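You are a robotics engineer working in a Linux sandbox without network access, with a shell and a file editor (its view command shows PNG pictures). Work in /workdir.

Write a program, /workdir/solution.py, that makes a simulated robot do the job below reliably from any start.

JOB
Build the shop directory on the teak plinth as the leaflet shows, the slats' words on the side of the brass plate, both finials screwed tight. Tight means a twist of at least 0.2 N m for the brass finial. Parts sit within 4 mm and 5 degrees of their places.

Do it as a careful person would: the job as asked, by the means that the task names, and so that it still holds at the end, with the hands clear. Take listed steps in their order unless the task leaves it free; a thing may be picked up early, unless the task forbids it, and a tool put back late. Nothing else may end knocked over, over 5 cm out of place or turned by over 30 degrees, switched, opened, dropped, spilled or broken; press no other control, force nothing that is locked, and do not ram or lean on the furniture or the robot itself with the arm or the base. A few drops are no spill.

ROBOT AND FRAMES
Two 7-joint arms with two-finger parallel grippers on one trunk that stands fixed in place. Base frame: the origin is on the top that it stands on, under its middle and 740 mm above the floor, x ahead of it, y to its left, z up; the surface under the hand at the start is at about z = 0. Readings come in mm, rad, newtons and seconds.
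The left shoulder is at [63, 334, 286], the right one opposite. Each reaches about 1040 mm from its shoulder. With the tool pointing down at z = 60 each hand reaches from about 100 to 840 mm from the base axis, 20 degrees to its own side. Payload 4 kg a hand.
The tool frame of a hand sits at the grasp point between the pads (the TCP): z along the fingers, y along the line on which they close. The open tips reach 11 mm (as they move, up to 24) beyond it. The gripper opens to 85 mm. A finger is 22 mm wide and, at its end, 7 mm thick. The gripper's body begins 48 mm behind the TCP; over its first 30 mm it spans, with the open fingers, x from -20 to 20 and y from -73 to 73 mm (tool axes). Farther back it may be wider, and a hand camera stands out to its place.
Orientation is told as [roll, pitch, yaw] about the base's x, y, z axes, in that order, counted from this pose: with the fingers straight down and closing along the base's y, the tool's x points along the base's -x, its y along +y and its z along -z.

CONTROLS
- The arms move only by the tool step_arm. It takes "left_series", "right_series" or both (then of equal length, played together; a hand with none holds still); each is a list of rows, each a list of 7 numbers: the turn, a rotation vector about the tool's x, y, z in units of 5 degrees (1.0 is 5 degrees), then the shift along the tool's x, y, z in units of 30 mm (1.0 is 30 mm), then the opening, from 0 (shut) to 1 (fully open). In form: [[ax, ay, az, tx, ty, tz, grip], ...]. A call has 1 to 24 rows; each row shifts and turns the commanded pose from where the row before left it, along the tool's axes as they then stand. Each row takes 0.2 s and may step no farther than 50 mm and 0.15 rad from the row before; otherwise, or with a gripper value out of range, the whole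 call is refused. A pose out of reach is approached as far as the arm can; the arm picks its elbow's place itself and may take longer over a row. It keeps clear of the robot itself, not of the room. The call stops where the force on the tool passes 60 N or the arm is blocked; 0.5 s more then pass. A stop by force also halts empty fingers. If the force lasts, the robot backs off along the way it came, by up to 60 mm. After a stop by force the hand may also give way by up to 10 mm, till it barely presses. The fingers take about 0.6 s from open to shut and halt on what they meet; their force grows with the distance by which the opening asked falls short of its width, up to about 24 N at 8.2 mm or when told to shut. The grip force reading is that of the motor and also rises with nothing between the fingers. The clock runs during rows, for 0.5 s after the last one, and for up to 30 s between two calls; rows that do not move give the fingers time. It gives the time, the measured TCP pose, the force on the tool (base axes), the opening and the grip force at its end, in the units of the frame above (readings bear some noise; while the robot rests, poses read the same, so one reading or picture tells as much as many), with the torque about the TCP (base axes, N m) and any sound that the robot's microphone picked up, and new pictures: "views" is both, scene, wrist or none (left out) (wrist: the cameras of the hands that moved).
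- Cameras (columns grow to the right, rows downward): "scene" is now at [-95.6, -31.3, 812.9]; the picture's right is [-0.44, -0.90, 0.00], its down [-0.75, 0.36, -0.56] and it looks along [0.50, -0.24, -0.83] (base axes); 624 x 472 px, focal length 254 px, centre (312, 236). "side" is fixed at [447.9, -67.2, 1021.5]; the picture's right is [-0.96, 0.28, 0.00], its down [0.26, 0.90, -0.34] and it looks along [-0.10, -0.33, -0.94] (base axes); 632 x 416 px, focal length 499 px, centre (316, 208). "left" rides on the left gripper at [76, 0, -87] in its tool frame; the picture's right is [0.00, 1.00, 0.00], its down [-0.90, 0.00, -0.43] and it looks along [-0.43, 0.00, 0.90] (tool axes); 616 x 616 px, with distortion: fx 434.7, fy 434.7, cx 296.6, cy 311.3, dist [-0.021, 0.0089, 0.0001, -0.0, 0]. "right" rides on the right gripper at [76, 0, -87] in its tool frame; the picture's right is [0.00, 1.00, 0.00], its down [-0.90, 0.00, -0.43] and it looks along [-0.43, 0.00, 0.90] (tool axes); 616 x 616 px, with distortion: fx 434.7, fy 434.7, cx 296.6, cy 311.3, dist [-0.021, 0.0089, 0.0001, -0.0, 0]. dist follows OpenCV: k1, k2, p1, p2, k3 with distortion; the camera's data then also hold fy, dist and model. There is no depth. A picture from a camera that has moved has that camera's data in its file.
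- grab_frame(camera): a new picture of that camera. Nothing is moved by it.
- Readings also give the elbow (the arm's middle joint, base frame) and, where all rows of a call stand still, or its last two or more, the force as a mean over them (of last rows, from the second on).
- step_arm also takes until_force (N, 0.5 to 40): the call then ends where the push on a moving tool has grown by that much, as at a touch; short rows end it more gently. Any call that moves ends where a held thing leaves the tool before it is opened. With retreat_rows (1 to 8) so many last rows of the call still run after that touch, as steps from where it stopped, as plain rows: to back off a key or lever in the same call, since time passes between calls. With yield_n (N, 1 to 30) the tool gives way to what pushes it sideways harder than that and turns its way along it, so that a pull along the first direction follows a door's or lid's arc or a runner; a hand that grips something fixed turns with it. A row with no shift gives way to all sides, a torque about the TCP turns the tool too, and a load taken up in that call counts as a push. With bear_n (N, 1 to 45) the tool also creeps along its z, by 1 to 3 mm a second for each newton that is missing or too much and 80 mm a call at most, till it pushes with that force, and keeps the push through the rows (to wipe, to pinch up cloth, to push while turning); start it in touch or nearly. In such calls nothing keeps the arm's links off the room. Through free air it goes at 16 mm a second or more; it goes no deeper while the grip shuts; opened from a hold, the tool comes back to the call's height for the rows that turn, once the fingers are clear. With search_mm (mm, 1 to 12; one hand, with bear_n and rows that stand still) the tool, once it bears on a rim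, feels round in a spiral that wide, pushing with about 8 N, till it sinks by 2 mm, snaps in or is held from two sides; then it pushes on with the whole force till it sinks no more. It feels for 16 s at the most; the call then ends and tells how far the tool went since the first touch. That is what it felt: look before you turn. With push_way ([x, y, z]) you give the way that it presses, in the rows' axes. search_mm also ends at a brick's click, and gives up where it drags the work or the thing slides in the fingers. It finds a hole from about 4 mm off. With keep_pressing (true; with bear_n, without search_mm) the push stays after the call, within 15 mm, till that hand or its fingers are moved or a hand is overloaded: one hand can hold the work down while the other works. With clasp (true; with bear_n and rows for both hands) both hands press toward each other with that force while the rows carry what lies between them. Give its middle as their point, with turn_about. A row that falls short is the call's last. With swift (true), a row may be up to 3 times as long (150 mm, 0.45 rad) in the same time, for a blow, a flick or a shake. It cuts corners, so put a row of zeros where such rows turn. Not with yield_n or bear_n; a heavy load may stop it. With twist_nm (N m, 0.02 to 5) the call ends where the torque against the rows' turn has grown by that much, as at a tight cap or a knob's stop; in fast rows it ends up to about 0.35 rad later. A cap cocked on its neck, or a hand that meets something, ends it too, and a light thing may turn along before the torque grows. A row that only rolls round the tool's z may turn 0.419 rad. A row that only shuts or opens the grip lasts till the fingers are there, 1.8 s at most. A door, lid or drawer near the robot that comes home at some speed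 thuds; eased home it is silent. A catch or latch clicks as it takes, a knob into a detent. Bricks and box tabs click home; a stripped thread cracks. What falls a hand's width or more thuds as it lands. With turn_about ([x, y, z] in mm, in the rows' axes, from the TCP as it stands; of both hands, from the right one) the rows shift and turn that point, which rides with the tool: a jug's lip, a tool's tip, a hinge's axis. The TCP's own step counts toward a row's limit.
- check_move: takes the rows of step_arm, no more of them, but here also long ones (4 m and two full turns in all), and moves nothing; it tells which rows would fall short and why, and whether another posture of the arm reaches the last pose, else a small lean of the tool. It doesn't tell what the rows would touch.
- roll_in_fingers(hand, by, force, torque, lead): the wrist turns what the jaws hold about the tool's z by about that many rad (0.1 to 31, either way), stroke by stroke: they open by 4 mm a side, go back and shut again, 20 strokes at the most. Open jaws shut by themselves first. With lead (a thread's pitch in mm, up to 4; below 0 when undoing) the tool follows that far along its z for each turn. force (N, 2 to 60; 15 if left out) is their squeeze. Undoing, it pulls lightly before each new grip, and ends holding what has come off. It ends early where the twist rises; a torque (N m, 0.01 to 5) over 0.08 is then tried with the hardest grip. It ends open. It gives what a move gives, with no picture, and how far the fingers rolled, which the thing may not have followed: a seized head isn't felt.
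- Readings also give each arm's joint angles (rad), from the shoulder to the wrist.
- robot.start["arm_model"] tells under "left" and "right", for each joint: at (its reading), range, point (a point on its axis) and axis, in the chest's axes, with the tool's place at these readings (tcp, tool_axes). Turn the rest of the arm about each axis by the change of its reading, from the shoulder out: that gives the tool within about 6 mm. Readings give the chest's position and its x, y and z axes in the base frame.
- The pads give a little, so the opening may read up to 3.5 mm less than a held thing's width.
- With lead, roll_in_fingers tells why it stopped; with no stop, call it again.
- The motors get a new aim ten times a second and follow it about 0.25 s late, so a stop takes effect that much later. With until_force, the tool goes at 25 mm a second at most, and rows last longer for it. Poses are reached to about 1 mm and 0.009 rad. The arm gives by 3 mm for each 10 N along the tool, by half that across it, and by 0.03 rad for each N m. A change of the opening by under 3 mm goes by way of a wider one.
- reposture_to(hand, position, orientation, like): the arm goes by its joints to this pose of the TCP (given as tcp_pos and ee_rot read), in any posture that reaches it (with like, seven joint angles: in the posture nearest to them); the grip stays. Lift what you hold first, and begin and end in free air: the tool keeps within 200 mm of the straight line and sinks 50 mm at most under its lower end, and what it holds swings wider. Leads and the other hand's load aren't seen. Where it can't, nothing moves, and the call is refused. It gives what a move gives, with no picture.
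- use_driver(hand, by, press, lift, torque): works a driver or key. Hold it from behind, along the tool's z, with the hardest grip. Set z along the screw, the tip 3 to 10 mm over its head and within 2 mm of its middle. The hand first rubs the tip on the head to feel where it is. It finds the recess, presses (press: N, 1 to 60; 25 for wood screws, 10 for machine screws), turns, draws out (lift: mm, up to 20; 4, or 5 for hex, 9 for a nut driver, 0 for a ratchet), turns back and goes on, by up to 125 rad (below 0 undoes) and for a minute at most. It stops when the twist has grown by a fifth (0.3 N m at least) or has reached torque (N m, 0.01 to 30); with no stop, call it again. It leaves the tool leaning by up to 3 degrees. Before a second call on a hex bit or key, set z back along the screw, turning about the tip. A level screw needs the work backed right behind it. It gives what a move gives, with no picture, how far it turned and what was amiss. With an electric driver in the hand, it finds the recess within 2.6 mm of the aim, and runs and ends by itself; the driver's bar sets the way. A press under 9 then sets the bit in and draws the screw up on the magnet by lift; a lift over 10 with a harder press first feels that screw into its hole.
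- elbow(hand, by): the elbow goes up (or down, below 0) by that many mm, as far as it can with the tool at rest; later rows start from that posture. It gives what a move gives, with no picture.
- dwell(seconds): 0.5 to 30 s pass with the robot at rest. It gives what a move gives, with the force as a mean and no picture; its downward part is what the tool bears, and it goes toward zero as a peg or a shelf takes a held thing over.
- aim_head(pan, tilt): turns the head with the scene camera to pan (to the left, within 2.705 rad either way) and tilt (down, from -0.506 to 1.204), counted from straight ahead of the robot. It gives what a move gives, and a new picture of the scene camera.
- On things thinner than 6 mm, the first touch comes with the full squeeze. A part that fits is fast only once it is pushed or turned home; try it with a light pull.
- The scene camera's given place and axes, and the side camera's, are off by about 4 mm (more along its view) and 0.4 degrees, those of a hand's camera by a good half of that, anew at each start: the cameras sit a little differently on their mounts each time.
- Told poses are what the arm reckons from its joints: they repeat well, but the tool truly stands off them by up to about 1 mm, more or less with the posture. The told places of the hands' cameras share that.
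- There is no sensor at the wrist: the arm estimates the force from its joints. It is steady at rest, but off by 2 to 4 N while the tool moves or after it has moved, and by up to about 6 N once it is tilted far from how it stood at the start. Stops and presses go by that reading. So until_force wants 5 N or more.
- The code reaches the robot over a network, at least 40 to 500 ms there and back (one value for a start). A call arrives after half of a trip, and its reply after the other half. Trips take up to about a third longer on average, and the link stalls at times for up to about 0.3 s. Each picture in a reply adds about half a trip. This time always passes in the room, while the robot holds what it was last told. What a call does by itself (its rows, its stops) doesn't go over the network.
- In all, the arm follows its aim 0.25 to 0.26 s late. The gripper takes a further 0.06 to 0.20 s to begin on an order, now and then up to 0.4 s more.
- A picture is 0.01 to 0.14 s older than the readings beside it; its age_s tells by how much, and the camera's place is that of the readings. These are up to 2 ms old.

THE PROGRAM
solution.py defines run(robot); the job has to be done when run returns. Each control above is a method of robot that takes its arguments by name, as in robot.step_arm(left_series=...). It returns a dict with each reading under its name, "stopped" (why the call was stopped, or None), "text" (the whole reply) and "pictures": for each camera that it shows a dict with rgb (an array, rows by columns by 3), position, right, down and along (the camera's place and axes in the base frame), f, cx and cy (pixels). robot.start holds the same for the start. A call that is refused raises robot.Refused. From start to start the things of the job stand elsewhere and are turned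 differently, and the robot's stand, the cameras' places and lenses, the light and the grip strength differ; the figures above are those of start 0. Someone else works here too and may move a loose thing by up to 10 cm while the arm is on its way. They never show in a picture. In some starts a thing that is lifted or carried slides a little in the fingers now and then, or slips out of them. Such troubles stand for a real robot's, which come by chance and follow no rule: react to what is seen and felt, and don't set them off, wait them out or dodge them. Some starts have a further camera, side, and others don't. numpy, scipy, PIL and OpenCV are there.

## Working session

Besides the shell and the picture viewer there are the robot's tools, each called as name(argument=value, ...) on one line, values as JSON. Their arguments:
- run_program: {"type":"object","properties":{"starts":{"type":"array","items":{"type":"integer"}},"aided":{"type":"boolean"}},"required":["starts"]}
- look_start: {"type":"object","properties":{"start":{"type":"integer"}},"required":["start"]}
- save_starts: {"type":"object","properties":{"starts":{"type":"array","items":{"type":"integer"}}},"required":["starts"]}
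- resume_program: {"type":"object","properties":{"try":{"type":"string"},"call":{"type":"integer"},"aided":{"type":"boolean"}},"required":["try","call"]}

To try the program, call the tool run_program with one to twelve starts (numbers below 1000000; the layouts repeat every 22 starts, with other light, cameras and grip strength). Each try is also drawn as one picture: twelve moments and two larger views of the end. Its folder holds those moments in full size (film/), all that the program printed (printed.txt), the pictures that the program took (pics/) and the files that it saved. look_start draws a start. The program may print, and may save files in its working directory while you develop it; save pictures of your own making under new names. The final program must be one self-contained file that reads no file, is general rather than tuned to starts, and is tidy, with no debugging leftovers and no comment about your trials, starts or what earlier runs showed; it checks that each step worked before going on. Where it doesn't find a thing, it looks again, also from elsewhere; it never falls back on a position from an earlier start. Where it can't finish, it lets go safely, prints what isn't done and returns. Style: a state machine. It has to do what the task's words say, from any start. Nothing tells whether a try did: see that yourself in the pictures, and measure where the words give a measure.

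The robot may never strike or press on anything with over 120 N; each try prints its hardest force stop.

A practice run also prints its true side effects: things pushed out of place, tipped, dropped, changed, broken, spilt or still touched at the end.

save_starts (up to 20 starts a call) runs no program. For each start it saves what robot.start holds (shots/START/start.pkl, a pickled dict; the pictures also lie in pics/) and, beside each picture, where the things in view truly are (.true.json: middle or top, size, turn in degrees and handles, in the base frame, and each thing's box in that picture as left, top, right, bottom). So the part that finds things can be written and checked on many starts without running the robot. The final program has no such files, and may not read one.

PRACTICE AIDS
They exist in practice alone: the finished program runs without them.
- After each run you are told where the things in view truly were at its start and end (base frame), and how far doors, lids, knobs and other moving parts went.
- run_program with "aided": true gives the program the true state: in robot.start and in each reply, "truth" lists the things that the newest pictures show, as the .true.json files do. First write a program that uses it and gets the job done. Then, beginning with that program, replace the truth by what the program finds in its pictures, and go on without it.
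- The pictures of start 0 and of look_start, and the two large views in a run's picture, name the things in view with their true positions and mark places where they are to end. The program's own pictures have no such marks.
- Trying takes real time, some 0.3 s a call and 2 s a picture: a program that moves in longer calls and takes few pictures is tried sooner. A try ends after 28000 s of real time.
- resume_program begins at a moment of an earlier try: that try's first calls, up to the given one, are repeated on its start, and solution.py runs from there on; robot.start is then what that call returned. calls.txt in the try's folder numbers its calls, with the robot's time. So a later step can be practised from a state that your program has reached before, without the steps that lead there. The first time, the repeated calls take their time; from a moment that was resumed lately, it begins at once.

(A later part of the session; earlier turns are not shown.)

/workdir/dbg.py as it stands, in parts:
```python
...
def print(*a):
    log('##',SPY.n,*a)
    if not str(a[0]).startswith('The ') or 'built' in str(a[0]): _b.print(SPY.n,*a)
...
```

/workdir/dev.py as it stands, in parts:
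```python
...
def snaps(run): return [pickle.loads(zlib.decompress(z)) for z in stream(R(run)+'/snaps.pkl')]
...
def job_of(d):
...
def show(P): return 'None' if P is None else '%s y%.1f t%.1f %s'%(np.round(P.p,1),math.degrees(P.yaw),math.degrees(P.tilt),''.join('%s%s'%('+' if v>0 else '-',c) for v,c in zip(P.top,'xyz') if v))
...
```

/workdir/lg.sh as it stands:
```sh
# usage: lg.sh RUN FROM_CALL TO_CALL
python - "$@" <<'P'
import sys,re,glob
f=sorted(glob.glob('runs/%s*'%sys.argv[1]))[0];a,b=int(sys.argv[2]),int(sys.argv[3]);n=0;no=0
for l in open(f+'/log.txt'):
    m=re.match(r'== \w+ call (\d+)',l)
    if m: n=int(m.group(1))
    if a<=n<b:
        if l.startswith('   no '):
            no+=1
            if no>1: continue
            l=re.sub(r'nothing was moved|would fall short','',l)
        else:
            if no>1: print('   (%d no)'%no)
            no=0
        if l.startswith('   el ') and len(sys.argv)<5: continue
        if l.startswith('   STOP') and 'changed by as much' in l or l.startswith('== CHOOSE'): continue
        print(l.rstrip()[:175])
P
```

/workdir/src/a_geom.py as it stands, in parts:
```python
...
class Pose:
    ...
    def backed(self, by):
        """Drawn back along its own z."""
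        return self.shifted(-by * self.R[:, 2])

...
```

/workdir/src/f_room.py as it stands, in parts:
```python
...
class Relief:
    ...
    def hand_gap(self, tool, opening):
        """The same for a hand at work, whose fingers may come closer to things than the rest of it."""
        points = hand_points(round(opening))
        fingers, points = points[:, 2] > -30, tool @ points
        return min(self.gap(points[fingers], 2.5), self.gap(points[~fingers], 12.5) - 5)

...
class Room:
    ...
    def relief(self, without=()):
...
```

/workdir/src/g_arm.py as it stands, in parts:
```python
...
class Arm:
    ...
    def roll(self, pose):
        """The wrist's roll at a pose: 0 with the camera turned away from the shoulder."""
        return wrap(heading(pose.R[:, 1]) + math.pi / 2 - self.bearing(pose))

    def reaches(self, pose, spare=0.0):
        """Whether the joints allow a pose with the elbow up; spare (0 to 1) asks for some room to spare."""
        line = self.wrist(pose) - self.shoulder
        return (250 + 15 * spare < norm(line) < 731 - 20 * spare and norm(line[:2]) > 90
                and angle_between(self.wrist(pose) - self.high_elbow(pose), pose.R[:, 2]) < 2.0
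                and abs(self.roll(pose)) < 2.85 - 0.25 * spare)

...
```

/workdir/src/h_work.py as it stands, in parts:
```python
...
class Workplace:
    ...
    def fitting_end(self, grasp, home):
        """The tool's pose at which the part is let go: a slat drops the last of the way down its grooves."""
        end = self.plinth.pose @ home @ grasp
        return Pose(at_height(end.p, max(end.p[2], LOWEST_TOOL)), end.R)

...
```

run_program(starts=[14,30,25,29,34,35,39,41,42,26,54,62], aided=true)

```text
start 14: the program ran to its end; ended at 2080 s after 1325 calls; force stops 0; side effects: none; picture: runs/025_start14/film.png
truly, at the start (base frame, mm): teak plinth middle [36.0, -528.0, 20.0], turned -79.0 degrees; top rail middle [-160.0, -716.0, 7.0], turned -93.0 degrees; grooved post middle [167.0, -806.0, 112.0], turned -96.0 degrees; grooved post middle [158.0, -885.0, 112.0], turned -96.0 degrees; name slat middle [-9.0, -175.0, 21.0], turned -94.0 degrees; name slat middle [-93.0, -169.0, 21.0], turned -94.0 degrees; name slat middle [116.0, -183.0, 21.0], turned -94.0 degrees; name slat middle [32.0, -178.0, 21.0], turned -94.0 degrees; name slat middle [-51.0, -172.0, 21.0], turned -94.0 degrees; name slat middle [74.0, -180.0, 21.0], turned -94.0 degrees; brass finial middle [15.0, -769.0, 12.0], turned -127.0 degrees; brass finial middle [37.0, -833.0, 12.0], turned -111.0 degrees; directory leaflet middle [326.0, -498.0, 133.0], turned -106.0 degrees; reflective tape roll middle [410.0, -20.0, 13.0], turned -90.0 degrees
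truly, at the end (base frame, mm): teak plinth middle [36.0, -528.0, 20.0], turned -79.0 degrees; top rail middle [36.0, -529.0, 203.0], turned -79.0 degrees; grooved post middle [21.0, -450.0, 115.0], turned -79.0 degrees; grooved post middle [51.0, -605.0, 115.0], turned 101.0 degrees; name slat middle [36.0, -528.0, 52.0], turned -79.0 degrees; name slat middle [36.0, -528.0, 78.0], turned -79.0 degrees; name slat middle [36.0, -528.0, 104.0], turned -79.0 degrees; name slat middle [36.0, -528.0, 130.0], turned -79.0 degrees; name slat middle [36.0, -528.0, 156.0], turned -80.0 degrees; name slat middle [36.0, -528.0, 182.0], turned -79.0 degrees; brass finial middle [15.0, -769.0, 12.0], turned -127.0 degrees; brass finial middle [-55.0, -905.0, 12.0], turned 129.0 degrees; directory leaflet middle [326.0, -498.0, 133.0], turned -106.0 degrees
truly, parts that move: mailer right inner wall turns from 90 (shut) to 0 (open) degrees: 0 at the start, 0 to 0 on the way, 0 at the end
401 Trouble: the white slat slipped out of the fingers.
445 Trouble: the white slat slipped out of the fingers.
556 Trouble: the red slat slipped out of the fingers.
592 Trouble: no hand can get at the red slat.
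638 Trouble: no hand can get at the red slat.
682 Trouble: no hand can get at the red slat.
1325 Not done: first finial, second finial.

start 30: the program ran to its end; ended at 1320 s after 616 calls; force stops 0; side effects: none; picture: runs/025_start30/film.png
truly, at the start (base frame, mm): teak plinth middle [354.0, -377.0, 20.0], turned -38.0 degrees; top rail middle [413.0, -608.0, 7.0], turned -34.0 degrees; grooved post middle [595.0, -533.0, 112.0], turned -62.0 degrees; grooved post middle [633.0, -603.0, 112.0], turned -62.0 degrees; name slat middle [147.0, -94.0, 21.0], turned -39.0 degrees; name slat middle [94.0, -159.0, 21.0], turned -39.0 degrees; name slat middle [227.0, 4.0, 21.0], turned -39.0 degrees; name slat middle [174.0, -61.0, 21.0], turned -39.0 degrees; name slat middle [121.0, -126.0, 21.0], turned -39.0 degrees; name slat middle [200.0, -29.0, 21.0], turned -39.0 degrees; brass finial middle [469.0, -527.0, 12.0], turned -26.0 degrees; brass finial middle [543.0, -630.0, 12.0], turned -65.0 degrees; directory leaflet middle [518.0, -173.0, 133.0], turned -60.0 degrees; post holder middle [614.0, -568.0, 16.0], turned -62.0 degrees
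truly, at the end (base frame, mm): teak plinth middle [354.0, -377.0, 20.0], turned -38.0 degrees; top rail middle [354.0, -376.0, 203.0], turned -38.0 degrees; grooved post middle [292.0, -328.0, 115.0], turned -39.0 degrees; grooved post middle [416.0, -425.0, 115.0], turned 141.0 degrees; name slat middle [354.0, -376.0, 52.0], turned -38.0 degrees; name slat middle [354.0, -376.0, 78.0], turned -38.0 degrees; name slat middle [354.0, -377.0, 104.0], turned -38.0 degrees; name slat middle [354.0, -376.0, 130.0], turned -38.0 degrees; name slat middle [354.0, -376.0, 156.0], turned -38.0 degrees; name slat middle [354.0, -376.0, 182.0], turned -38.0 degrees; brass finial middle [290.0, -326.0, 222.0], turned 81.0 degrees; brass finial middle [419.0, -427.0, 222.0], turned 27.0 degrees; post holder middle [614.0, -568.0, 16.0], turned -62.0 degrees
616 The directory is built.

start 25: the program ran to its end; ended at 1460 s after 731 calls; force stops 0; side effects: none; picture: runs/025_start25/film.png
truly, at the start (base frame, mm): teak plinth middle [315.0, -387.0, 20.0], turned -43.0 degrees; top rail middle [383.0, -616.0, 7.0], turned -41.0 degrees; grooved post middle [542.0, -515.0, 112.0], turned -26.0 degrees; grooved post middle [614.0, -550.0, 112.0], turned -26.0 degrees; name slat middle [65.0, -139.0, 21.0], turned -39.0 degrees; name slat middle [12.0, -204.0, 21.0], turned -39.0 degrees; name slat middle [145.0, -42.0, 21.0], turned -39.0 degrees; name slat middle [92.0, -107.0, 21.0], turned -39.0 degrees; name slat middle [39.0, -172.0, 21.0], turned -39.0 degrees; name slat middle [119.0, -74.0, 21.0], turned -39.0 degrees; brass finial middle [452.0, -549.0, 12.0], turned -59.0 degrees; brass finial middle [503.0, -606.0, 12.0],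 turned -67.0 degrees; post holder middle [578.0, -532.0, 16.0], turned -26.0 degrees; directory leaflet middle [595.0, -202.0, 133.0], turned -49.0 degrees
truly, at the end (base frame, mm): teak plinth middle [315.0, -387.0, 20.0], turned -43.0 degrees; top rail middle [315.0, -386.0, 203.0], turned -43.0 degrees; grooved post middle [258.0, -332.0, 115.0], turned -44.0 degrees; grooved post middle [373.0, -441.0, 115.0], turned 136.0 degrees; name slat middle [315.0, -387.0, 52.0], turned -43.0 degrees; name slat middle [315.0, -387.0, 78.0], turned -43.0 degrees; name slat middle [315.0, -387.0, 104.0], turned -43.0 degrees; name slat middle [316.0, -387.0, 130.0], turned -43.0 degrees; name slat middle [316.0, -386.0, 156.0], turned -43.0 degrees; name slat middle [316.0, -386.0, 182.0], turned -43.0 degrees; brass finial middle [256.0, -330.0, 222.0], turned 20.0 degrees; brass finial middle [375.0, -443.0, 222.0], turned 24.0 degrees; post holder middle [578.0, -532.0, 16.0], turned -26.0 degrees
547 Trouble: the fingers did not get hold of the first finial.
731 The directory is built.

start 29: the program ran to its end; ended at 1622 s after 796 calls; force stops 0; side effects: none; picture: runs/025_start29/film.png
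truly, at the start (base frame, mm): teak plinth middle [387.0, -417.0, 20.0], turned -40.0 degrees; top rail middle [467.0, -657.0, 7.0], turned -42.0 degrees; grooved post middle [631.0, -566.0, 112.0], turned -47.0 degrees; grooved post middle [685.0, -624.0, 112.0], turned -47.0 degrees; name slat middle [82.0, -122.0, 21.0], turned -43.0 degrees; name slat middle [24.0, -184.0, 21.0], turned -43.0 degrees; name slat middle [168.0, -30.0, 21.0], turned -43.0 degrees; name slat middle [111.0, -92.0, 21.0], turned -43.0 degrees; name slat middle [53.0, -153.0, 21.0], turned -43.0 degrees; name slat middle [139.0, -61.0, 21.0], turned -43.0 degrees; brass finial middle [349.0, -561.0, 12.0], turned -42.0 degrees; brass finial middle [587.0, -508.0, 12.0], turned -41.0 degrees; directory leaflet middle [597.0, -234.0, 133.0], turned -49.0 degrees
truly, at the end (base frame, mm): teak plinth middle [387.0, -417.0, 20.0], turned -40.0 degrees; top rail middle [387.0, -416.0, 203.0], turned -39.0 degrees; grooved post middle [327.0, -366.0, 115.0], turned -41.0 degrees; grooved post middle [449.0, -467.0, 115.0], turned 139.0 degrees; name slat middle [387.0, -416.0, 52.0], turned -40.0 degrees; name slat middle [388.0, -416.0, 78.0], turned -40.0 degrees; name slat middle [388.0, -416.0, 104.0], turned -39.0 degrees; name slat middle [388.0, -416.0, 130.0], turned -39.0 degrees; name slat middle [388.0, -416.0, 156.0], turned -39.0 degrees; name slat middle [388.0, -416.0, 182.0], turned -39.0 degrees; brass finial middle [451.0, -469.0, 222.0], turned 68.0 degrees; brass finial middle [325.0, -364.0, 222.0], turned 63.0 degrees
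385 Trouble: the red slat slipped out of the fingers.
486 Trouble: the black slat slipped out of the fingers.
796 The directory is built.

start 34: the program ran to its end; ended at 1574 s after 754 calls; force stops 0; side effects: none; picture: runs/025_start34/film.png
truly, at the start (base frame, mm): teak plinth middle [322.0, -392.0, 20.0], turned -72.0 degrees; top rail middle [504.0, -678.0, 7.0], turned -51.0 degrees; grooved post middle [672.0, -453.0, 112.0], turned -65.0 degrees; grooved post middle [706.0, -525.0, 112.0], turned -65.0 degrees; name slat middle [107.0, -110.0, 21.0], turned -39.0 degrees; name slat middle [53.0, -175.0, 21.0], turned -39.0 degrees; name slat middle [187.0, -13.0, 21.0], turned -39.0 degrees; name slat middle [133.0, -78.0, 21.0], turned -39.0 degrees; name slat middle [80.0, -143.0, 21.0], turned -39.0 degrees; name slat middle [160.0, -45.0, 21.0], turned -39.0 degrees; brass finial middle [489.0, -464.0, 12.0], turned -30.0 degrees; brass finial middle [544.0, -499.0, 12.0], turned -15.0 degrees; directory leaflet middle [517.0, -160.0, 133.0], turned -48.0 degrees; post holder middle [689.0, -489.0, 16.0], turned -65.0 degrees
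truly, at the end (base frame, mm): teak plinth middle [323.0, -392.0, 20.0], turned -72.0 degrees; top rail middle [323.0, -391.0, 203.0], turned -72.0 degrees; grooved post middle [299.0, -317.0, 115.0], turned -73.0 degrees; grooved post middle [347.0, -467.0, 115.0], turned 107.0 degrees; name slat middle [323.0, -392.0, 52.0], turned -72.0 degrees; name slat middle [323.0, -392.0, 78.0], turned -72.0 degrees; name slat middle [323.0, -392.0, 104.0], turned -72.0 degrees; name slat middle [323.0, -392.0, 130.0], turned -72.0 degrees; name slat middle [323.0, -392.0, 156.0], turned -72.0 degrees; name slat middle [323.0, -392.0, 182.0], turned -72.0 degrees; brass finial middle [298.0, -314.0, 222.0], turned 56.0 degrees; brass finial middle [348.0, -470.0, 222.0], turned 58.0 degrees
288 Trouble: the green slat slipped out of the fingers.
754 The directory is built.

start 35: the program ran to its end; ended at 1383 s after 631 calls; force stops 0; side effects: none; picture: runs/025_start35/film.png
truly, at the start (base frame, mm): teak plinth middle [359.0, -393.0, 20.0], turned -38.0 degrees; top rail middle [476.0, -646.0, 7.0], turned -34.0 degrees; grooved post middle [643.0, -514.0, 112.0], turned -30.0 degrees; grooved post middle [712.0, -554.0, 112.0], turned -30.0 degrees; name slat middle [171.0, -95.0, 21.0], turned -12.0 degrees; name slat middle [153.0, -177.0, 21.0], turned -12.0 degrees; name slat middle [197.0, 28.0, 21.0], turned -12.0 degrees; name slat middle [180.0, -54.0, 21.0], turned -12.0 degrees; name slat middle [162.0, -136.0, 21.0], turned -12.0 degrees; name slat middle [189.0, -13.0, 21.0], turned -12.0 degrees; brass finial middle [545.0, -555.0, 12.0], turned -18.0 degrees; brass finial middle [620.0, -623.0, 12.0], turned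 -33.0 degrees; directory leaflet middle [606.0, -194.0, 133.0], turned -41.0 degrees; post holder middle [677.0, -534.0, 16.0], turned -30.0 degrees
truly, at the end (base frame, mm): teak plinth middle [359.0, -393.0, 20.0], turned -38.0 degrees; top rail middle [358.0, -392.0, 203.0], turned -38.0 degrees; grooved post middle [297.0, -345.0, 115.0], turned -38.0 degrees; grooved post middle [422.0, -441.0, 115.0], turned 141.0 degrees; name slat middle [359.0, -393.0, 52.0], turned -38.0 degrees; name slat middle [359.0, -393.0, 78.0], turned -38.0 degrees; name slat middle [359.0, -393.0, 104.0], turned -38.0 degrees; name slat middle [359.0, -393.0, 130.0], turned -38.0 degrees; name slat middle [359.0, -393.0, 156.0], turned -38.0 degrees; name slat middle [359.0, -393.0, 182.0], turned -38.0 degrees; brass finial middle [294.0, -343.0, 222.0], turned 88.0 degrees; brass finial middle [424.0, -443.0, 222.0], turned 60.0 degrees
631 The directory is built.

start 39: the program ran to its end; ended at 1348 s after 677 calls; force stops 0; side effects: none; picture: runs/025_start39/film.png
truly, at the start (base frame, mm): teak plinth middle [389.0, -372.0, 20.0], turned -13.0 degrees; top rail middle [347.0, -623.0, 7.0], turned -50.0 degrees; grooved post middle [627.0, -448.0, 112.0], turned -75.0 degrees; grooved post middle [649.0, -525.0, 112.0], turned -75.0 degrees; name slat middle [150.0, -98.0, 21.0], turned -31.0 degrees; name slat middle [107.0, -170.0, 21.0], turned -31.0 degrees; name slat middle [214.0, 10.0, 21.0], turned -31.0 degrees; name slat middle [171.0, -62.0, 21.0], turned -31.0 degrees; name slat middle [128.0, -134.0, 21.0], turned -31.0 degrees; name slat middle [193.0, -26.0, 21.0], turned -31.0 degrees; brass finial middle [523.0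, -528.0, 12.0], turned -11.0 degrees; brass finial middle [614.0, -641.0, 12.0], turned -71.0 degrees; directory leaflet middle [611.0, -179.0, 133.0], turned -46.0 degrees; post holder middle [638.0, -487.0, 16.0], turned -75.0 degrees
truly, at the end (base frame, mm): teak plinth middle [389.0, -372.0, 20.0], turned -13.0 degrees; top rail middle [389.0, -371.0, 203.0], turned -13.0 degrees; grooved post middle [312.0, -354.0, 115.0], turned -13.0 degrees; grooved post middle [466.0, -389.0, 115.0], turned 166.0 degrees; name slat middle [390.0, -372.0, 52.0], turned -13.0 degrees; name slat middle [389.0, -372.0, 78.0], turned -13.0 degrees; name slat middle [389.0, -372.0, 104.0], turned -13.0 degrees; name slat middle [389.0, -371.0, 130.0], turned -13.0 degrees; name slat middle [389.0, -371.0, 156.0], turned -13.0 degrees; name slat middle [389.0, -371.0, 182.0], turned -13.0 degrees; brass finial middle [469.0, -390.0, 222.0], turned 76.0 degrees; brass finial middle [309.0, -353.0, 222.0], turned 53.0 degrees
246 Trouble: the green slat has swung in the fingers.
293 Trouble: the green slat slipped out of the fingers.
677 The directory is built.

start 41: the program ran to its end; ended at 570 s after 317 calls; force stops 0; side effects: none; picture: runs/025_start41/film.png
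truly, at the start (base frame, mm): teak plinth middle [165.0, -546.0, 20.0], turned -78.0 degrees; top rail middle [-10.0, -757.0, 7.0], turned -86.0 degrees; grooved post middle [223.0, -850.0, 112.0], turned -118.0 degrees; grooved post middle [185.0, -921.0, 112.0], turned -118.0 degrees; name slat middle [26.0, -151.0, 21.0], turned -102.0 degrees; name slat middle [-56.0, -134.0, 21.0], turned -102.0 degrees; name slat middle [149.0, -177.0, 21.0], turned -102.0 degrees; name slat middle [67.0, -160.0, 21.0], turned -102.0 degrees; name slat middle [-15.0, -143.0, 21.0], turned -102.0 degrees; name slat middle [108.0, -168.0, 21.0], turned -102.0 degrees; brass finial middle [131.0, -739.0, 12.0], turned -81.0 degrees; brass finial middle [69.0, -876.0, 12.0], turned -85.0 degrees; directory leaflet middle [432.0, -449.0, 133.0], turned -96.0 degrees; reflective tape roll middle [510.0, -20.0, 13.0], turned -90.0 degrees
truly, at the end (base frame, mm): teak plinth middle [165.0, -546.0, 20.0], turned -78.0 degrees; top rail middle [-10.0, -757.0, 7.0], turned -86.0 degrees; grooved post middle [223.0, -850.0, 112.0], turned -118.0 degrees; grooved post middle [185.0, -921.0, 112.0], turned -118.0 degrees; name slat middle [26.0, -151.0, 21.0], turned -102.0 degrees; name slat middle [-56.0, -134.0, 21.0], turned -102.0 degrees; name slat middle [149.0, -177.0, 21.0], turned -102.0 degrees; name slat middle [67.0, -160.0, 21.0], turned -102.0 degrees; name slat middle [-15.0, -143.0, 21.0], turned -102.0 degrees; name slat middle [108.0, -168.0, 21.0], turned -102.0 degrees; brass finial middle [131.0, -739.0, 12.0], turned -81.0 degrees; brass finial middle [69.0, -876.0, 12.0], turned -85.0 degrees; directory leaflet middle [432.0, -449.0, 133.0], turned -96.0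 degrees
51 Trouble: the first post is no longer where it was.
83 Trouble: the first post is no longer where it was.
115 Trouble: the first post is no longer where it was.
147 Trouble: the first post is no longer where it was.
179 Trouble: the first post is no longer where it was.
211 Trouble: the first post is no longer where it was.
245 Trouble: the first post is no longer where it was.
277 Trouble: the first post is no longer where it was.
309 Trouble: the first post is no longer where it was.
317 Not done: first post, second post, blue slat, yellow slat, green slat, white slat, red slat, black slat, top rail, first finial, second finial.

start 42: the program ran to its end; ended at 1642 s after 742 calls; force stops 0; side effects: none; picture: runs/025_start42/film.png
truly, at the start (base frame, mm): teak plinth middle [313.0, -387.0, 20.0], turned -37.0 degrees; top rail middle [458.0, -648.0, 7.0], turned -53.0 degrees; grooved post middle [518.0, -475.0, 112.0], turned -44.0 degrees; grooved post middle [576.0, -530.0, 112.0], turned -44.0 degrees; name slat middle [180.0, -142.0, 21.0], turned -11.0 degrees; name slat middle [164.0, -224.0, 21.0], turned -11.0 degrees; name slat middle [206.0, -18.0, 21.0], turned -11.0 degrees; name slat middle [189.0, -100.0, 21.0], turned -11.0 degrees; name slat middle [172.0, -183.0, 21.0], turned -11.0 degrees; name slat middle [197.0, -59.0, 21.0], turned -11.0 degrees; brass finial middle [493.0, -582.0, 12.0], turned -71.0 degrees; brass finial middle [530.0, -633.0, 12.0], turned -50.0 degrees; directory leaflet middle [562.0, -139.0, 133.0], turned -45.0 degrees; post holder middle [547.0, -503.0, 16.0], turned -44.0 degrees
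truly, at the end (base frame, mm): teak plinth middle [313.0, -388.0, 20.0], turned -37.0 degrees; top rail middle [313.0, -387.0, 203.0], turned -37.0 degrees; grooved post middle [250.0, -340.0, 115.0], turned -38.0 degrees; grooved post middle [376.0, -435.0, 115.0], turned 142.0 degrees; name slat middle [313.0, -388.0, 52.0], turned -37.0 degrees; name slat middle [313.0, -387.0, 78.0], turned -37.0 degrees; name slat middle [313.0, -387.0, 104.0], turned -37.0 degrees; name slat middle [313.0, -387.0, 130.0], turned -37.0 degrees; name slat middle [313.0, -387.0, 156.0], turned -37.0 degrees; name slat middle [313.0, -387.0, 182.0], turned -37.0 degrees; brass finial middle [248.0, -338.0, 222.0], turned 65.0 degrees; brass finial middle [378.0, -437.0, 222.0], turned 32.0 degrees; post holder middle [547.0, -503.0, 16.0], turned -44.0 degrees
325 Trouble: the red slat slipped out of the fingers.
742 The directory is built.

start 26: the program ran to its end; ended at 1776 s after 1044 calls; force stops 0; side effects: none; picture: runs/025_start26/film.png
truly, at the start (base frame, mm): teak plinth middle [370.0, -356.0, 20.0], turned -28.0 degrees; top rail middle [325.0, -618.0, 7.0], turned -42.0 degrees; grooved post middle [602.0, -539.0, 112.0], turned -27.0 degrees; grooved post middle [673.0, -576.0, 112.0], turned -27.0 degrees; name slat middle [154.0, -131.0, 21.0], turned -81.0 degrees; name slat middle [71.0, -145.0, 21.0], turned -81.0 degrees; name slat middle [278.0, -110.0, 21.0], turned -81.0 degrees; name slat middle [196.0, -124.0, 21.0], turned -81.0 degrees; name slat middle [113.0, -138.0, 21.0], turned -81.0 degrees; name slat middle [237.0, -117.0, 21.0], turned -81.0 degrees; brass finial middle [505.0, -500.0, 12.0], turned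 -54.0 degrees; brass finial middle [470.0, -543.0, 12.0], turned -17.0 degrees; post holder middle [637.0, -557.0, 16.0], turned -27.0 degrees; directory leaflet middle [628.0, -174.0, 133.0], turned -47.0 degrees
truly, at the end (base frame, mm): teak plinth middle [370.0, -356.0, 20.0], turned -28.0 degrees; top rail middle [370.0, -355.0, 203.0], turned -28.0 degrees; grooved post middle [301.0, -319.0, 115.0], turned -28.0 degrees; grooved post middle [440.0, -393.0, 115.0], turned 152.0 degrees; name slat middle [370.0, -356.0, 52.0], turned -28.0 degrees; name slat middle [370.0, -356.0, 78.0], turned -28.0 degrees; name slat middle [370.0, -356.0, 104.0], turned -28.0 degrees; name slat middle [370.0, -356.0, 130.0], turned -28.0 degrees; name slat middle [370.0, -356.0, 156.0], turned -28.0 degrees; name slat middle [370.0, -356.0, 182.0], turned -28.0 degrees; brass finial middle [495.0, -494.0, 12.0], turned -63.0 degrees; brass finial middle [298.0, -317.0, 222.0], turned 95.0 degrees; post holder middle [550.0, -507.0, 16.0], turned 44.0 degrees
314 Trouble: the white slat does not go into the grooves.
475 Trouble: the fingers met something on their way to the top rail.
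557 Trouble: the fingers met something on their way to the first finial.
590 Trouble: the fingers met something on their way to the first finial.
709 Trouble: the fingers met something on their way to the second finial.
752 Trouble: the fingers met something on their way to the second finial.
795 Trouble: the fingers met something on their way to the second finial.
837 Trouble: the fingers met something on their way to the second finial.
876 Trouble: the fingers met something on their way to the second finial.
916 Trouble: the fingers met something on their way to the second finial.
958 Trouble: the fingers met something on their way to the second finial.
999 Trouble: the fingers met something on their way to the second finial.
1040 Trouble: the fingers met something on their way to the second finial.
1044 Not done: second finial.

start 54: the program ran to its end; ended at 1682 s after 849 calls; force stops 0; side effects: none; picture: runs/025_start54/film.png
truly, at the start (base frame, mm): teak plinth middle [369.0, -368.0, 20.0], turned -55.0 degrees; top rail middle [430.0, -602.0, 7.0], turned -38.0 degrees; grooved post middle [625.0, -490.0, 112.0], turned -30.0 degrees; grooved post middle [694.0, -530.0, 112.0], turned -30.0 degrees; name slat middle [178.0, -99.0, 21.0], turned -38.0 degrees; name slat middle [126.0, -165.0, 21.0], turned -38.0 degrees; name slat middle [256.0, 1.0, 21.0], turned -38.0 degrees; name slat middle [204.0, -65.0, 21.0], turned -38.0 degrees; name slat middle [152.0, -132.0, 21.0], turned -38.0 degrees; name slat middle [230.0, -32.0, 21.0], turned -38.0 degrees; brass finial middle [526.0, -547.0, 12.0], turned -8.0 degrees; brass finial middle [605.0, -578.0, 12.0], turned -69.0 degrees; directory leaflet middle [557.0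, -171.0, 133.0], turned -44.0 degrees; post holder middle [659.0, -510.0, 16.0], turned -30.0 degrees
truly, at the end (base frame, mm): teak plinth middle [369.0, -368.0, 20.0], turned -55.0 degrees; top rail middle [369.0, -367.0, 203.0], turned -55.0 degrees; grooved post middle [324.0, -303.0, 115.0], turned -55.0 degrees; grooved post middle [414.0, -433.0, 115.0], turned 124.0 degrees; name slat middle [369.0, -367.0, 52.0], turned -55.0 degrees; name slat middle [369.0, -368.0, 78.0], turned -55.0 degrees; name slat middle [369.0, -367.0, 104.0], turned -55.0 degrees; name slat middle [369.0, -367.0, 130.0], turned -55.0 degrees; name slat middle [369.0, -368.0, 156.0], turned -55.0 degrees; name slat middle [369.0, -368.0, 182.0], turned -55.0 degrees; brass finial middle [322.0, -300.0, 222.0], turned 99.0 degrees; brass finial middle [416.0, -435.0, 222.0], turned 15.0 degrees
385 Trouble: the red slat does not go into the grooves.
438 Trouble: the red slat does not go into the grooves.
487 Trouble: the red slat does not go into the grooves.
607 Trouble: the top rail slipped out of the fingers.
849 The directory is built.

start 62: the program ran to its end; ended at 364 s after 103 calls; force stops 0; side effects: none; picture: runs/025_start62/film.png
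truly, at the start (base frame, mm): teak plinth middle [290.0, -339.0, 20.0], turned -46.0 degrees; top rail middle [418.0, -577.0, 7.0], turned -60.0 degrees; grooved post middle [467.0, -436.0, 112.0], turned -31.0 degrees; grooved post middle [536.0, -477.0, 112.0], turned -31.0 degrees; name slat middle [131.0, -142.0, 21.0], turned -35.0 degrees; name slat middle [83.0, -211.0, 21.0], turned -35.0 degrees; name slat middle [203.0, -38.0, 21.0], turned -35.0 degrees; name slat middle [155.0, -107.0, 21.0], turned -35.0 degrees; name slat middle [107.0, -177.0, 21.0], turned -35.0 degrees; name slat middle [179.0, -73.0, 21.0], turned -35.0 degrees; brass finial middle [281.0, -554.0, 12.0], turned -40.0 degrees; brass finial middle [594.0, -577.0, 12.0], turned -22.0 degrees; post holder middle [502.0, -457.0, 16.0], turned -31.0 degrees; directory leaflet middle [571.0, -248.0, 133.0], turned -41.0 degrees
truly, at the end (base frame, mm): teak plinth middle [290.0, -339.0, 20.0], turned -46.0 degrees; top rail middle [418.0, -577.0, 7.0], turned -60.0 degrees; grooved post middle [467.0, -436.0, 112.0], turned -31.0 degrees; grooved post middle [536.0, -477.0, 112.0], turned -31.0 degrees; name slat middle [131.0, -142.0, 21.0], turned -35.0 degrees; name slat middle [83.0, -211.0, 21.0], turned -35.0 degrees; name slat middle [203.0, -38.0, 21.0], turned -35.0 degrees; name slat middle [155.0, -107.0, 21.0], turned -35.0 degrees; name slat middle [107.0, -177.0, 21.0], turned -35.0 degrees; name slat middle [179.0, -73.0, 21.0], turned -35.0 degrees; brass finial middle [281.0, -554.0, 12.0], turned -40.0 degrees; brass finial middle [594.0, -577.0, 12.0], turned -22.0 degrees; post holder middle [502.0, -457.0, 16.0], turned -31.0 degrees
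36 Trouble: the brass plate does not show.
44 Trouble: the brass plate does not show.
52 Trouble: the brass plate does not show.
60 Trouble: the brass plate does not show.
68 Trouble: the brass plate does not show.
76 Trouble: the brass plate does not show.
84 Trouble: the brass plate does not show.
92 Trouble: the brass plate does not show.
100 Trouble: the brass plate does not show.
103 Not done: first post, second post, blue slat, yellow slat, green slat, white slat, red slat, black slat, top rail, first finial, second finial.
```

```bash
cd /workdir; sh lg.sh 025_start62 0 45 | cut -c1-170; sh lg.sh 025_start41 30 90
```

```text
== TAKE_STOCK call 0 t=0 cpu=1
  SURVEY
   hop 1 left True [207.2  26.2 450. ] lean34
   view 0 call 2 left [207.3  26.5 449.9] lean34 roll-0
   hop 3 left True [159.9 219.4 470. ] lean0
   TEXT 4 right hand out of reach, approached as far as the arm can: row 1
   TEXT 10 right hand out of reach, approached as far as the arm can: row 1
   TEXT 18 right hand out of reach, approached as far as the arm can: row 1
   TEXT 26 right hand out of reach, approached as far as the arm can: row 1
   view 1 call 28 right [  34.1 -672.1  450.2] lean34 roll-0
   view 2 call 28 right [  34.1 -672.1  450.2] lean34 roll-0
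   view 3 call 28 right [  34.1 -672.1  450.2] lean34 roll-0
   view 4 call 28 right [  34.1 -672.1  450.2] lean34 roll-0
   view 5 call 28 right [  34.1 -672.1  450.2] lean34 roll-0
  stock plinth [ 292.  -340.8   19.5] y136.5 t0.0 +z
  stock slat rack [ 144.6 -123.5    8.5] y55.0 t0.0 +z
  stock post holder [ 505.7 -458.2   16. ] y150.7 t0.0 +z
  stock first post [ 536.5 -476.7  100. ] y61.0 t0.0 +z
  stock second post [ 467.6 -436.4  100. ] y57.3 t0.0 +z
  stock blue slat [ 130.2 -140.3   21. ] y145.6 t0.0 +z
  stock yellow slat [  83.2 -213.9   21. ] y146.0 t0.0 +z
  stock green slat [205.6 -39.9  21. ] y146.0 t0.0 +z
  stock white slat [ 154.3 -107.1   21. ] y146.2 t0.0 +z
  stock red slat [ 108.4 -179.    21. ] y145.2 t0.0 +z
  stock black slat [181.6 -74.9  21. ] y145.5 t0.0 +z
  stock top rail [ 419.5 -577.7    7. ] y120.9 t0.0 +z
  stock first finial [ 282.6 -554.1   12. ] y-6.3 t0.0 +z
  stock second finial [ 595.  -576.9   12. ] y23.0 t0.0 +z
== FIND_PLINTH call 31 t=50 cpu=6
   hop 32 left True [ 296.1 -271.2  234.9] lean9
   view 6 call 33 left [ 295.8 -271.5  235.3] lean9 roll154
   hop 35 left True [ 234.  -302.1  234.9] lean9
   view 7 call 36 left [ 233.6 -302.2  235.1] lean9 roll-136
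  fit plinth [ 291.  -339.8   19.5] y134.3 t0.0 +z m0.77 from [ 292.  -340.8   19.5] y136.5 t0.0 +z TRUE d[ 1.  -0.8 -0.5] y-46 t0
## 36 Trouble: the brass plate does not show.
== RECOVER call 36 t=78 cpu=7
== FIND_PLINTH call 38 t=80 cpu=7
   hop 40 left True [ 297.8 -270.4  234.9] lean9
   view 8 call 41 left [ 298.  -270.4  234.6] lean9 roll151
   hop 43 left True [ 234.6 -298.9  234.9] lean9
   view 9 call 44 left [ 234.5 -298.7  234.9] lean9 roll-138
  fit plinth [ 291.  -339.7   19.5] y134.3 t0.0 +z m0.77 from [ 291.  -339.8   19.5] y134.3 t0.0 +z TRUE d[ 1.  -0.7 -0.5] y-46 t0
## 44 Trouble: the brass plate does not show.
== RECOVER call 44 t=112 cpu=7
== LOCATE call 39 t=74 cpu=9 first post
   view 8 call 42 right [ 247.2 -836.9  255.7] lean5 roll-81
   view 9 call 46 right [ 249.5 -860.1  347.2] lean6 roll50
  fit first post [ 222.9 -850.    99.5] y-118.1 t0.0 +z m0.90 from [ 223.5 -851.7  100. ] y62.1 t0.0 +z TRUE d[-0.1 -0.  -1. ] y-118 t0
== PLAN call 46 t=89 cpu=10 first post
== REGRASP call 46 t=89 cpu=10 first post
  pick right first post grasp [-8.5  0.  10.9] lean38
   hop 50 right True [ 244.2 -810.1  157.8] lean38
   view 10 call 51 right [ 243.9 -809.9  157.4] lean38 roll110
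## 51 Trouble: the first post is no longer where it was.
== RECOVER call 51 t=97 cpu=10 first post
== FIND_PLINTH call 54 t=102 cpu=10 first post
   view 11 call 61 right [  97.1 -560.   234.5] lean9 roll-76
   view 12 call 67 right [ 225.5 -510.2  234.7] lean9 roll67
  fit plinth [ 166.2 -546.6   19.5] y-78.2 t0.0 +z m0.79 from [ 165.8 -546.5   19.5] y-78.6 t0.0 +z TRUE d[ 1.2 -0.6 -0.5] y-78 t0
== LOCATE call 67 t=126 cpu=10 first post
   view 13 call 74 right [ 227.  -836.   259.9] lean6 roll-33
   view 14 call 77 right [ 211.3 -840.6  259.7] lean6 roll33
  fit first post [ 222.8 -850.5  100.6] y-118.0 t0.0 +z m0.89 from [ 222.9 -850.    99.5] y-118.1 t0.0 +z TRUE d[-0.2 -0.5  0.1] y-118 t0
== PLAN call 77 t=143 cpu=11 first post
== REGRASP call 77 t=143 cpu=11 first post
  pick right first post grasp [-8.5  0.  10.9] lean38
   hop 82 right True [ 244.  -810.6  158.9] lean38
   view 15 call 83 right [ 244.3 -810.4  158.3] lean38 roll110
## 83 Trouble: the first post is no longer where it was.
== RECOVER call 83 t=154 cpu=11 first post
== FIND_PLINTH call 86 t=159 cpu=11 first post
   view 16 call 93 right [  98.2 -561.   234.6] lean9 roll-76
   view 17 call 99 right [ 225.4 -509.3  235. ] lean9 roll68
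  fit plinth [ 165.9 -546.5   19.5] y-78.5 t0.0 +z m0.79 from [ 166.2 -546.6   19.5] y-78.2 t0.0 +z TRUE d[ 0.9 -0.5 -0.5] y-78 t0
```

```bash
cd /workdir && sh lg.sh 025_start26 285 345 | cut -c1-170 | grep -v "hop\|TEXT"; echo ...; sh lg.sh 025_start26 455 600 | cut -c1-170 | grep -v "hop\|TEXT"; cat > t43.py <<'P'
from dev import *
d=[d for d in snaps('025_start41') if d['state']=='PLAN'][0];job=job_of(d);part=job.part;arm=job.right;rel=job.room.relief(without=[part])
for t in (job.holder,*job.posts,job.plinth): print(t.name,show(t.pose))
for g in part.grasps:
    tool=part.pose@g;end=job.fitting_end(g,part.home)
    print(round(math.degrees(tool.lean)),'roll %.0f %.0f'%(math.degrees(arm.roll(tool)),math.degrees(arm.roll(end))),[arm.reaches(w) for w in (tool,tool.backed(60),end)],'%.1f %.1f'%(rel.hand_gap(tool,40),rel.hand_gap(tool.backed(60),85)))
P
python t43.py
```

```text
== PLAN call 291 t=488 cpu=16 white slat
== FIT call 293 t=493 cpu=16 white slat
  pick right white slat grasp [-36.   0.  23.] lean0
   view 49 call 301 right [190.3 -95.5 104.2] lean0 roll38
   push 304 [190.3 -96.2  43.5] short -0.5 F [ 0.7 -0.4  0.5]
  picked 306 6.1
   view 50 call 309 right [ 338.3 -338.8  264. ] lean0 roll153
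   load share 0.82 d [-5.2  0.2 10.8] [ 0.  -8.2  0.1]
   frame d [ 0.8  0.3 -0.1]
   push 312 [ 346.  -342.6  205.8] short 0.4 F [ 0.5 -1.3  0.8]
   push 313 [ 346.3 -342.5  151.7] short 6.7 F [ 0.7 -0.2  4.8]
## 314 Trouble: the white slat does not go into the grooves.
== RECOVER call 314 t=535 cpu=16 white slat
  put right [ 395. -215.   13.] y135.0 t0.0 +z lean8
   push 324 [ 415.8 -235.2   35.5] short 7.5 F [ 0.2 -0.2  0.4]
== FIND_PLINTH call 326 t=554 cpu=17 white slat
   view 51 call 333 right [ 337.5 -417.3  234.8] lean9 roll-92
   view 52 call 340 right [ 402.8 -294.1  234.8] lean9 roll49
  fit plinth [ 370.3 -355.8   19.5] y-27.7 t0.0 +z m0.79 from [ 370.1 -355.9   19.5] y-27.9 t0.0 +z TRUE d[ 0.3  0.2 -0.5] y-28 t0
== LOCATE call 340 t=576 cpu=17 white slat
   view 53 call 343 right [ 361.  -167.1  141.3] lean26 roll74
  fit white slat [ 397.6 -216.5   13. ] y135.0 t0.0 +z m0.99 from [ 395. -215.   13.] y135.0 t0.0 +z TRUE d[ 0.6 -0.5  0. ] y135 t0
   read white slat True [ 397.6 -216.5   13. ] y135.0 t0.0 +z
== PLAN call 343 t=580 cpu=17 white slat
== FIT call 344 t=580 cpu=17 white slat
  pick right white slat grasp [36.  0. 23.] lean0
   view 54 call 348 right [ 371.9 -190.8   96.4] lean0 roll110
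   push 351 [ 372.3 -190.8   36. ] short -0.0 F [ 1.2 -0.3  0.2]
  picked 353 6.1
   view 55 call 359 right [ 401.4 -373.1  264.6] lean0 roll-21
   load share 1.00 d [ 0.7 -0.   3.9] [0.  0.7 0. ]
   frame d [-0.7  0.1 -0.1]
   push 362 [ 401.1 -372.   209. ] short 0.1 F [0.1 1.  0.7]
   push 363 [ 401.  -372.4  152.3] short 3.8 F [0.3 0.6 7.9]
...
== LOCATE call 455 t=774 cpu=20 top rail
   view 70 call 459 right [ 343.2 -599.   159.9] lean6 roll86
   view 71 call 467 right [ 307.3 -638.6  159.9] lean6 roll-77
  fit top rail [ 324.6 -618.1    7. ] y138.3 t0.0 +z m0.77 from [ 325.3 -618.9    7. ] y138.0 t0.0 +z TRUE d[-0.4 -0.1  0. ] y-42 t0
== PLAN call 467 t=791 cpu=21 top rail
== FIT call 468 t=791 cpu=21 top rail
  pick right top rail grasp [ 0.  0. 19.] lean0
   view 72 call 472 right [ 324.7 -618.5   86.1] lean0 roll5
   push 475 [ 325.  -617.2   35.3] short 9.3 F [0.5 0.3 3.3]
## 475 Trouble: the fingers met something on their way to the top rail.
== RECOVER call 475 t=802 cpu=21 top rail
== FIND_PLINTH call 477 t=804 cpu=21 top rail
   view 73 call 481 right [ 338.7 -416.4  233.8] lean8 roll-93
   view 74 call 488 right [ 403.2 -294.5  235.1] lean9 roll49
  fit plinth [ 370.2 -355.6   19.5] y-27.8 t0.0 +z m0.78 from [ 370.3 -355.8   19.5] y-27.7 t0.0 +z TRUE d[ 0.2  0.4 -0.5] y-28 t0
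== LOCATE call 488 t=818 cpu=22 top rail
   view 75 call 491 right [ 342.1 -596.9  160. ] lean6 roll86
   view 76 call 499 right [ 305.7 -637.4  160. ] lean6 roll-76
  fit top rail [ 386.9 -639.7    7. ] y137.8 t0.0 +z m0.80 from [ 324.2 -617.3    7. ] y138.3 t0.0 +z TRUE d[-0.1  0.3  0. ] y-42 t0
   view 77 call 507 right [ 393.1 -613.2  159.3] lean6 roll112
   view 78 call 515 right [ 380.3 -665.5  159.9] lean6 roll-55
  fit top rail [ 386.6 -639.9    7. ] y137.8 t0.0 +z m0.83 from [ 386.9 -639.7    7. ] y137.8 t0.0 +z TRUE d[-0.4  0.1  0. ] y-42 t0
== PLAN call 515 t=860 cpu=24 top rail
== FIT call 516 t=860 cpu=24 top rail
  pick right top rail grasp [ 0.  0. 19.] lean0
   view 79 call 519 right [ 386.5 -639.6   85.6] lean0 roll0
   push 522 [ 386.9 -638.9   26.6] short 0.6 F [ 1.7 -2.   0.7]
  picked 524 28.0
   view 80 call 527 right [ 351.6 -391.5  266.4] lean0 roll-17
   load share 0.86 d [-1.  -0.1  0.7] [0.  1.  0.1]
   frame d [-0.6  0.1 -0.1]
   push 529 [ 369.5 -355.2  238.3] short 0.2 F [ 1.2 -0.1 -1.7]
   push 530 [ 369.8 -355.   222.8] short 3.7 F [-0.2 -0.6  7.3]
== LOCATE call 532 t=888 cpu=24 top rail
   view 81 call 538 right [ 386.  -325.2  370.3] lean6 roll56
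   view 82 call 544 right [ 354.2 -386.4  370.1] lean6 roll-102
  fit top rail [ 369.9 -354.6  203.4] y152.3 t0.0 +z m0.74 from [ 370.2 -355.6  203.4] y152.2 t0.0 +z TRUE d[-0.1  0.4  0.4] y-28 t0
## 544 The top rail is in place.
== LOCATE call 544 t=906 cpu=25 first finial
   view 83 call 547 right [ 467.7 -528.5   75.1] lean6 roll-53
   view 84 call 550 right [ 456.  -550.2   75.2] lean6 roll53
  fit first finial [ 465.2 -548.3   12. ] y-25.3 t0.0 +z m0.77 from [ 470.2 -543.4   12. ] y-25.0 t0.0 +z TRUE d[0.2 0.7 0. ] y-23 t0
== PLAN call 550 t=914 cpu=25 first finial
== FIT call 551 t=914 cpu=25 first finial
  pick right first finial grasp [ 0.   0.  14.5] lean0
   view 85 call 554 right [ 464.6 -548.7   86.4] lean0 roll2
   push 557 [ 466.2 -548.    52.8] short 26.3 F [ 1.4  0.2 -0.1]
## 557 Trouble: the fingers met something on their way to the first finial.
== RECOVER call 557 t=922 cpu=25 first finial
== FIND_PLINTH call 560 t=926 cpu=25 first finial
   view 86 call 564 right [ 338.5 -416.9  235. ] lean9 roll-92
   view 87 call 571 right [ 403.4 -293.7  234.9] lean9 roll50
  fit plinth [ 370.4 -355.8   19.5] y-27.8 t0.0 +z m0.76 from [ 370.2 -355.6   19.5] y-27.8 t0.0 +z TRUE d[ 0.4  0.2 -0.5] y-28 t0
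== LOCATE call 571 t=942 cpu=26 first finial
   view 88 call 579 right [ 463.  -532.8   75.5] lean6 roll-53
   view 89 call 583 right [ 451.2 -555.2   75.5] lean6 roll53
  fit first finial [ 464.6 -548.5   12. ] y1.0 t0.0 +z m0.77 from [ 465.  -548.2   12. ] y-20.5 t0.0 +z TRUE d[-0.4  0.5  0. ] y-24 t0
== PLAN call 583 t=961 cpu=26 first finial
== FIT call 584 t=961 cpu=26 first finial
  pick right first finial grasp [ 0.   0.  14.5] lean0
   view 90 call 587 right [ 464.1 -548.9   86.5] lean0 roll-1
   push 590 [ 465.2 -547.9   53.6] short 27.1 F [-1.  -0.8  3.2]
## 590 Trouble: the fingers met something on their way to the first finial.
== RECOVER call 590 t=968 cpu=27 first finial
== FIND_PLINTH call 593 t=972 cpu=27 first finial
   view 91 call 598 right [ 338.2 -417.3  235.3] lean8 roll-92
   view 92 call 605 right [ 403.1 -294.6  234.7] lean9 roll50
  fit plinth [ 370.2 -355.7   19.5] y-27.8 t0.0 +z m0.76 from [ 370.4 -355.8   19.5] y-27.8 t0.0 +z TRUE d[ 0.2  0.3 -0.5] y-28 t0
post holder [ 545.1 -842.5   16. ] y67.1 t0.0 +z
first post [ 222.9 -850.    99.5] y-118.1 t0.0 +z
second post [ 186.3 -923.   100. ] y59.6 t0.0 +z
plinth [ 165.8 -546.5   19.5] y-78.6 t0.0 +z
0 roll -136 -113 [True, True, True] -73.5 -13.5
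0 roll 44 67 [True, True, True] -73.5 -13.5
7 roll -138 -124 [True, True, True] -76.5 -17.0
7 roll 47 82 [True, True, False] -7.5 27.3
15 roll -141 -134 [True, True, True] -96.7 -32.6
15 roll 51 97 [True, True, False] -26.3 19.2
0 roll -46 -23 [True, True, True] -73.5 -13.5
0 roll 134 157 [True, True, True] -73.5 -13.5
7 roll -49 -30 [True, True, False] -3.2 27.3
7 roll 137 162 [True, True, True] -76.5 -17.0
15 roll -52 -42 [True, True, False] -26.3 31.7
15 roll 140 165 [True, True, False] -80.3 -32.6
```

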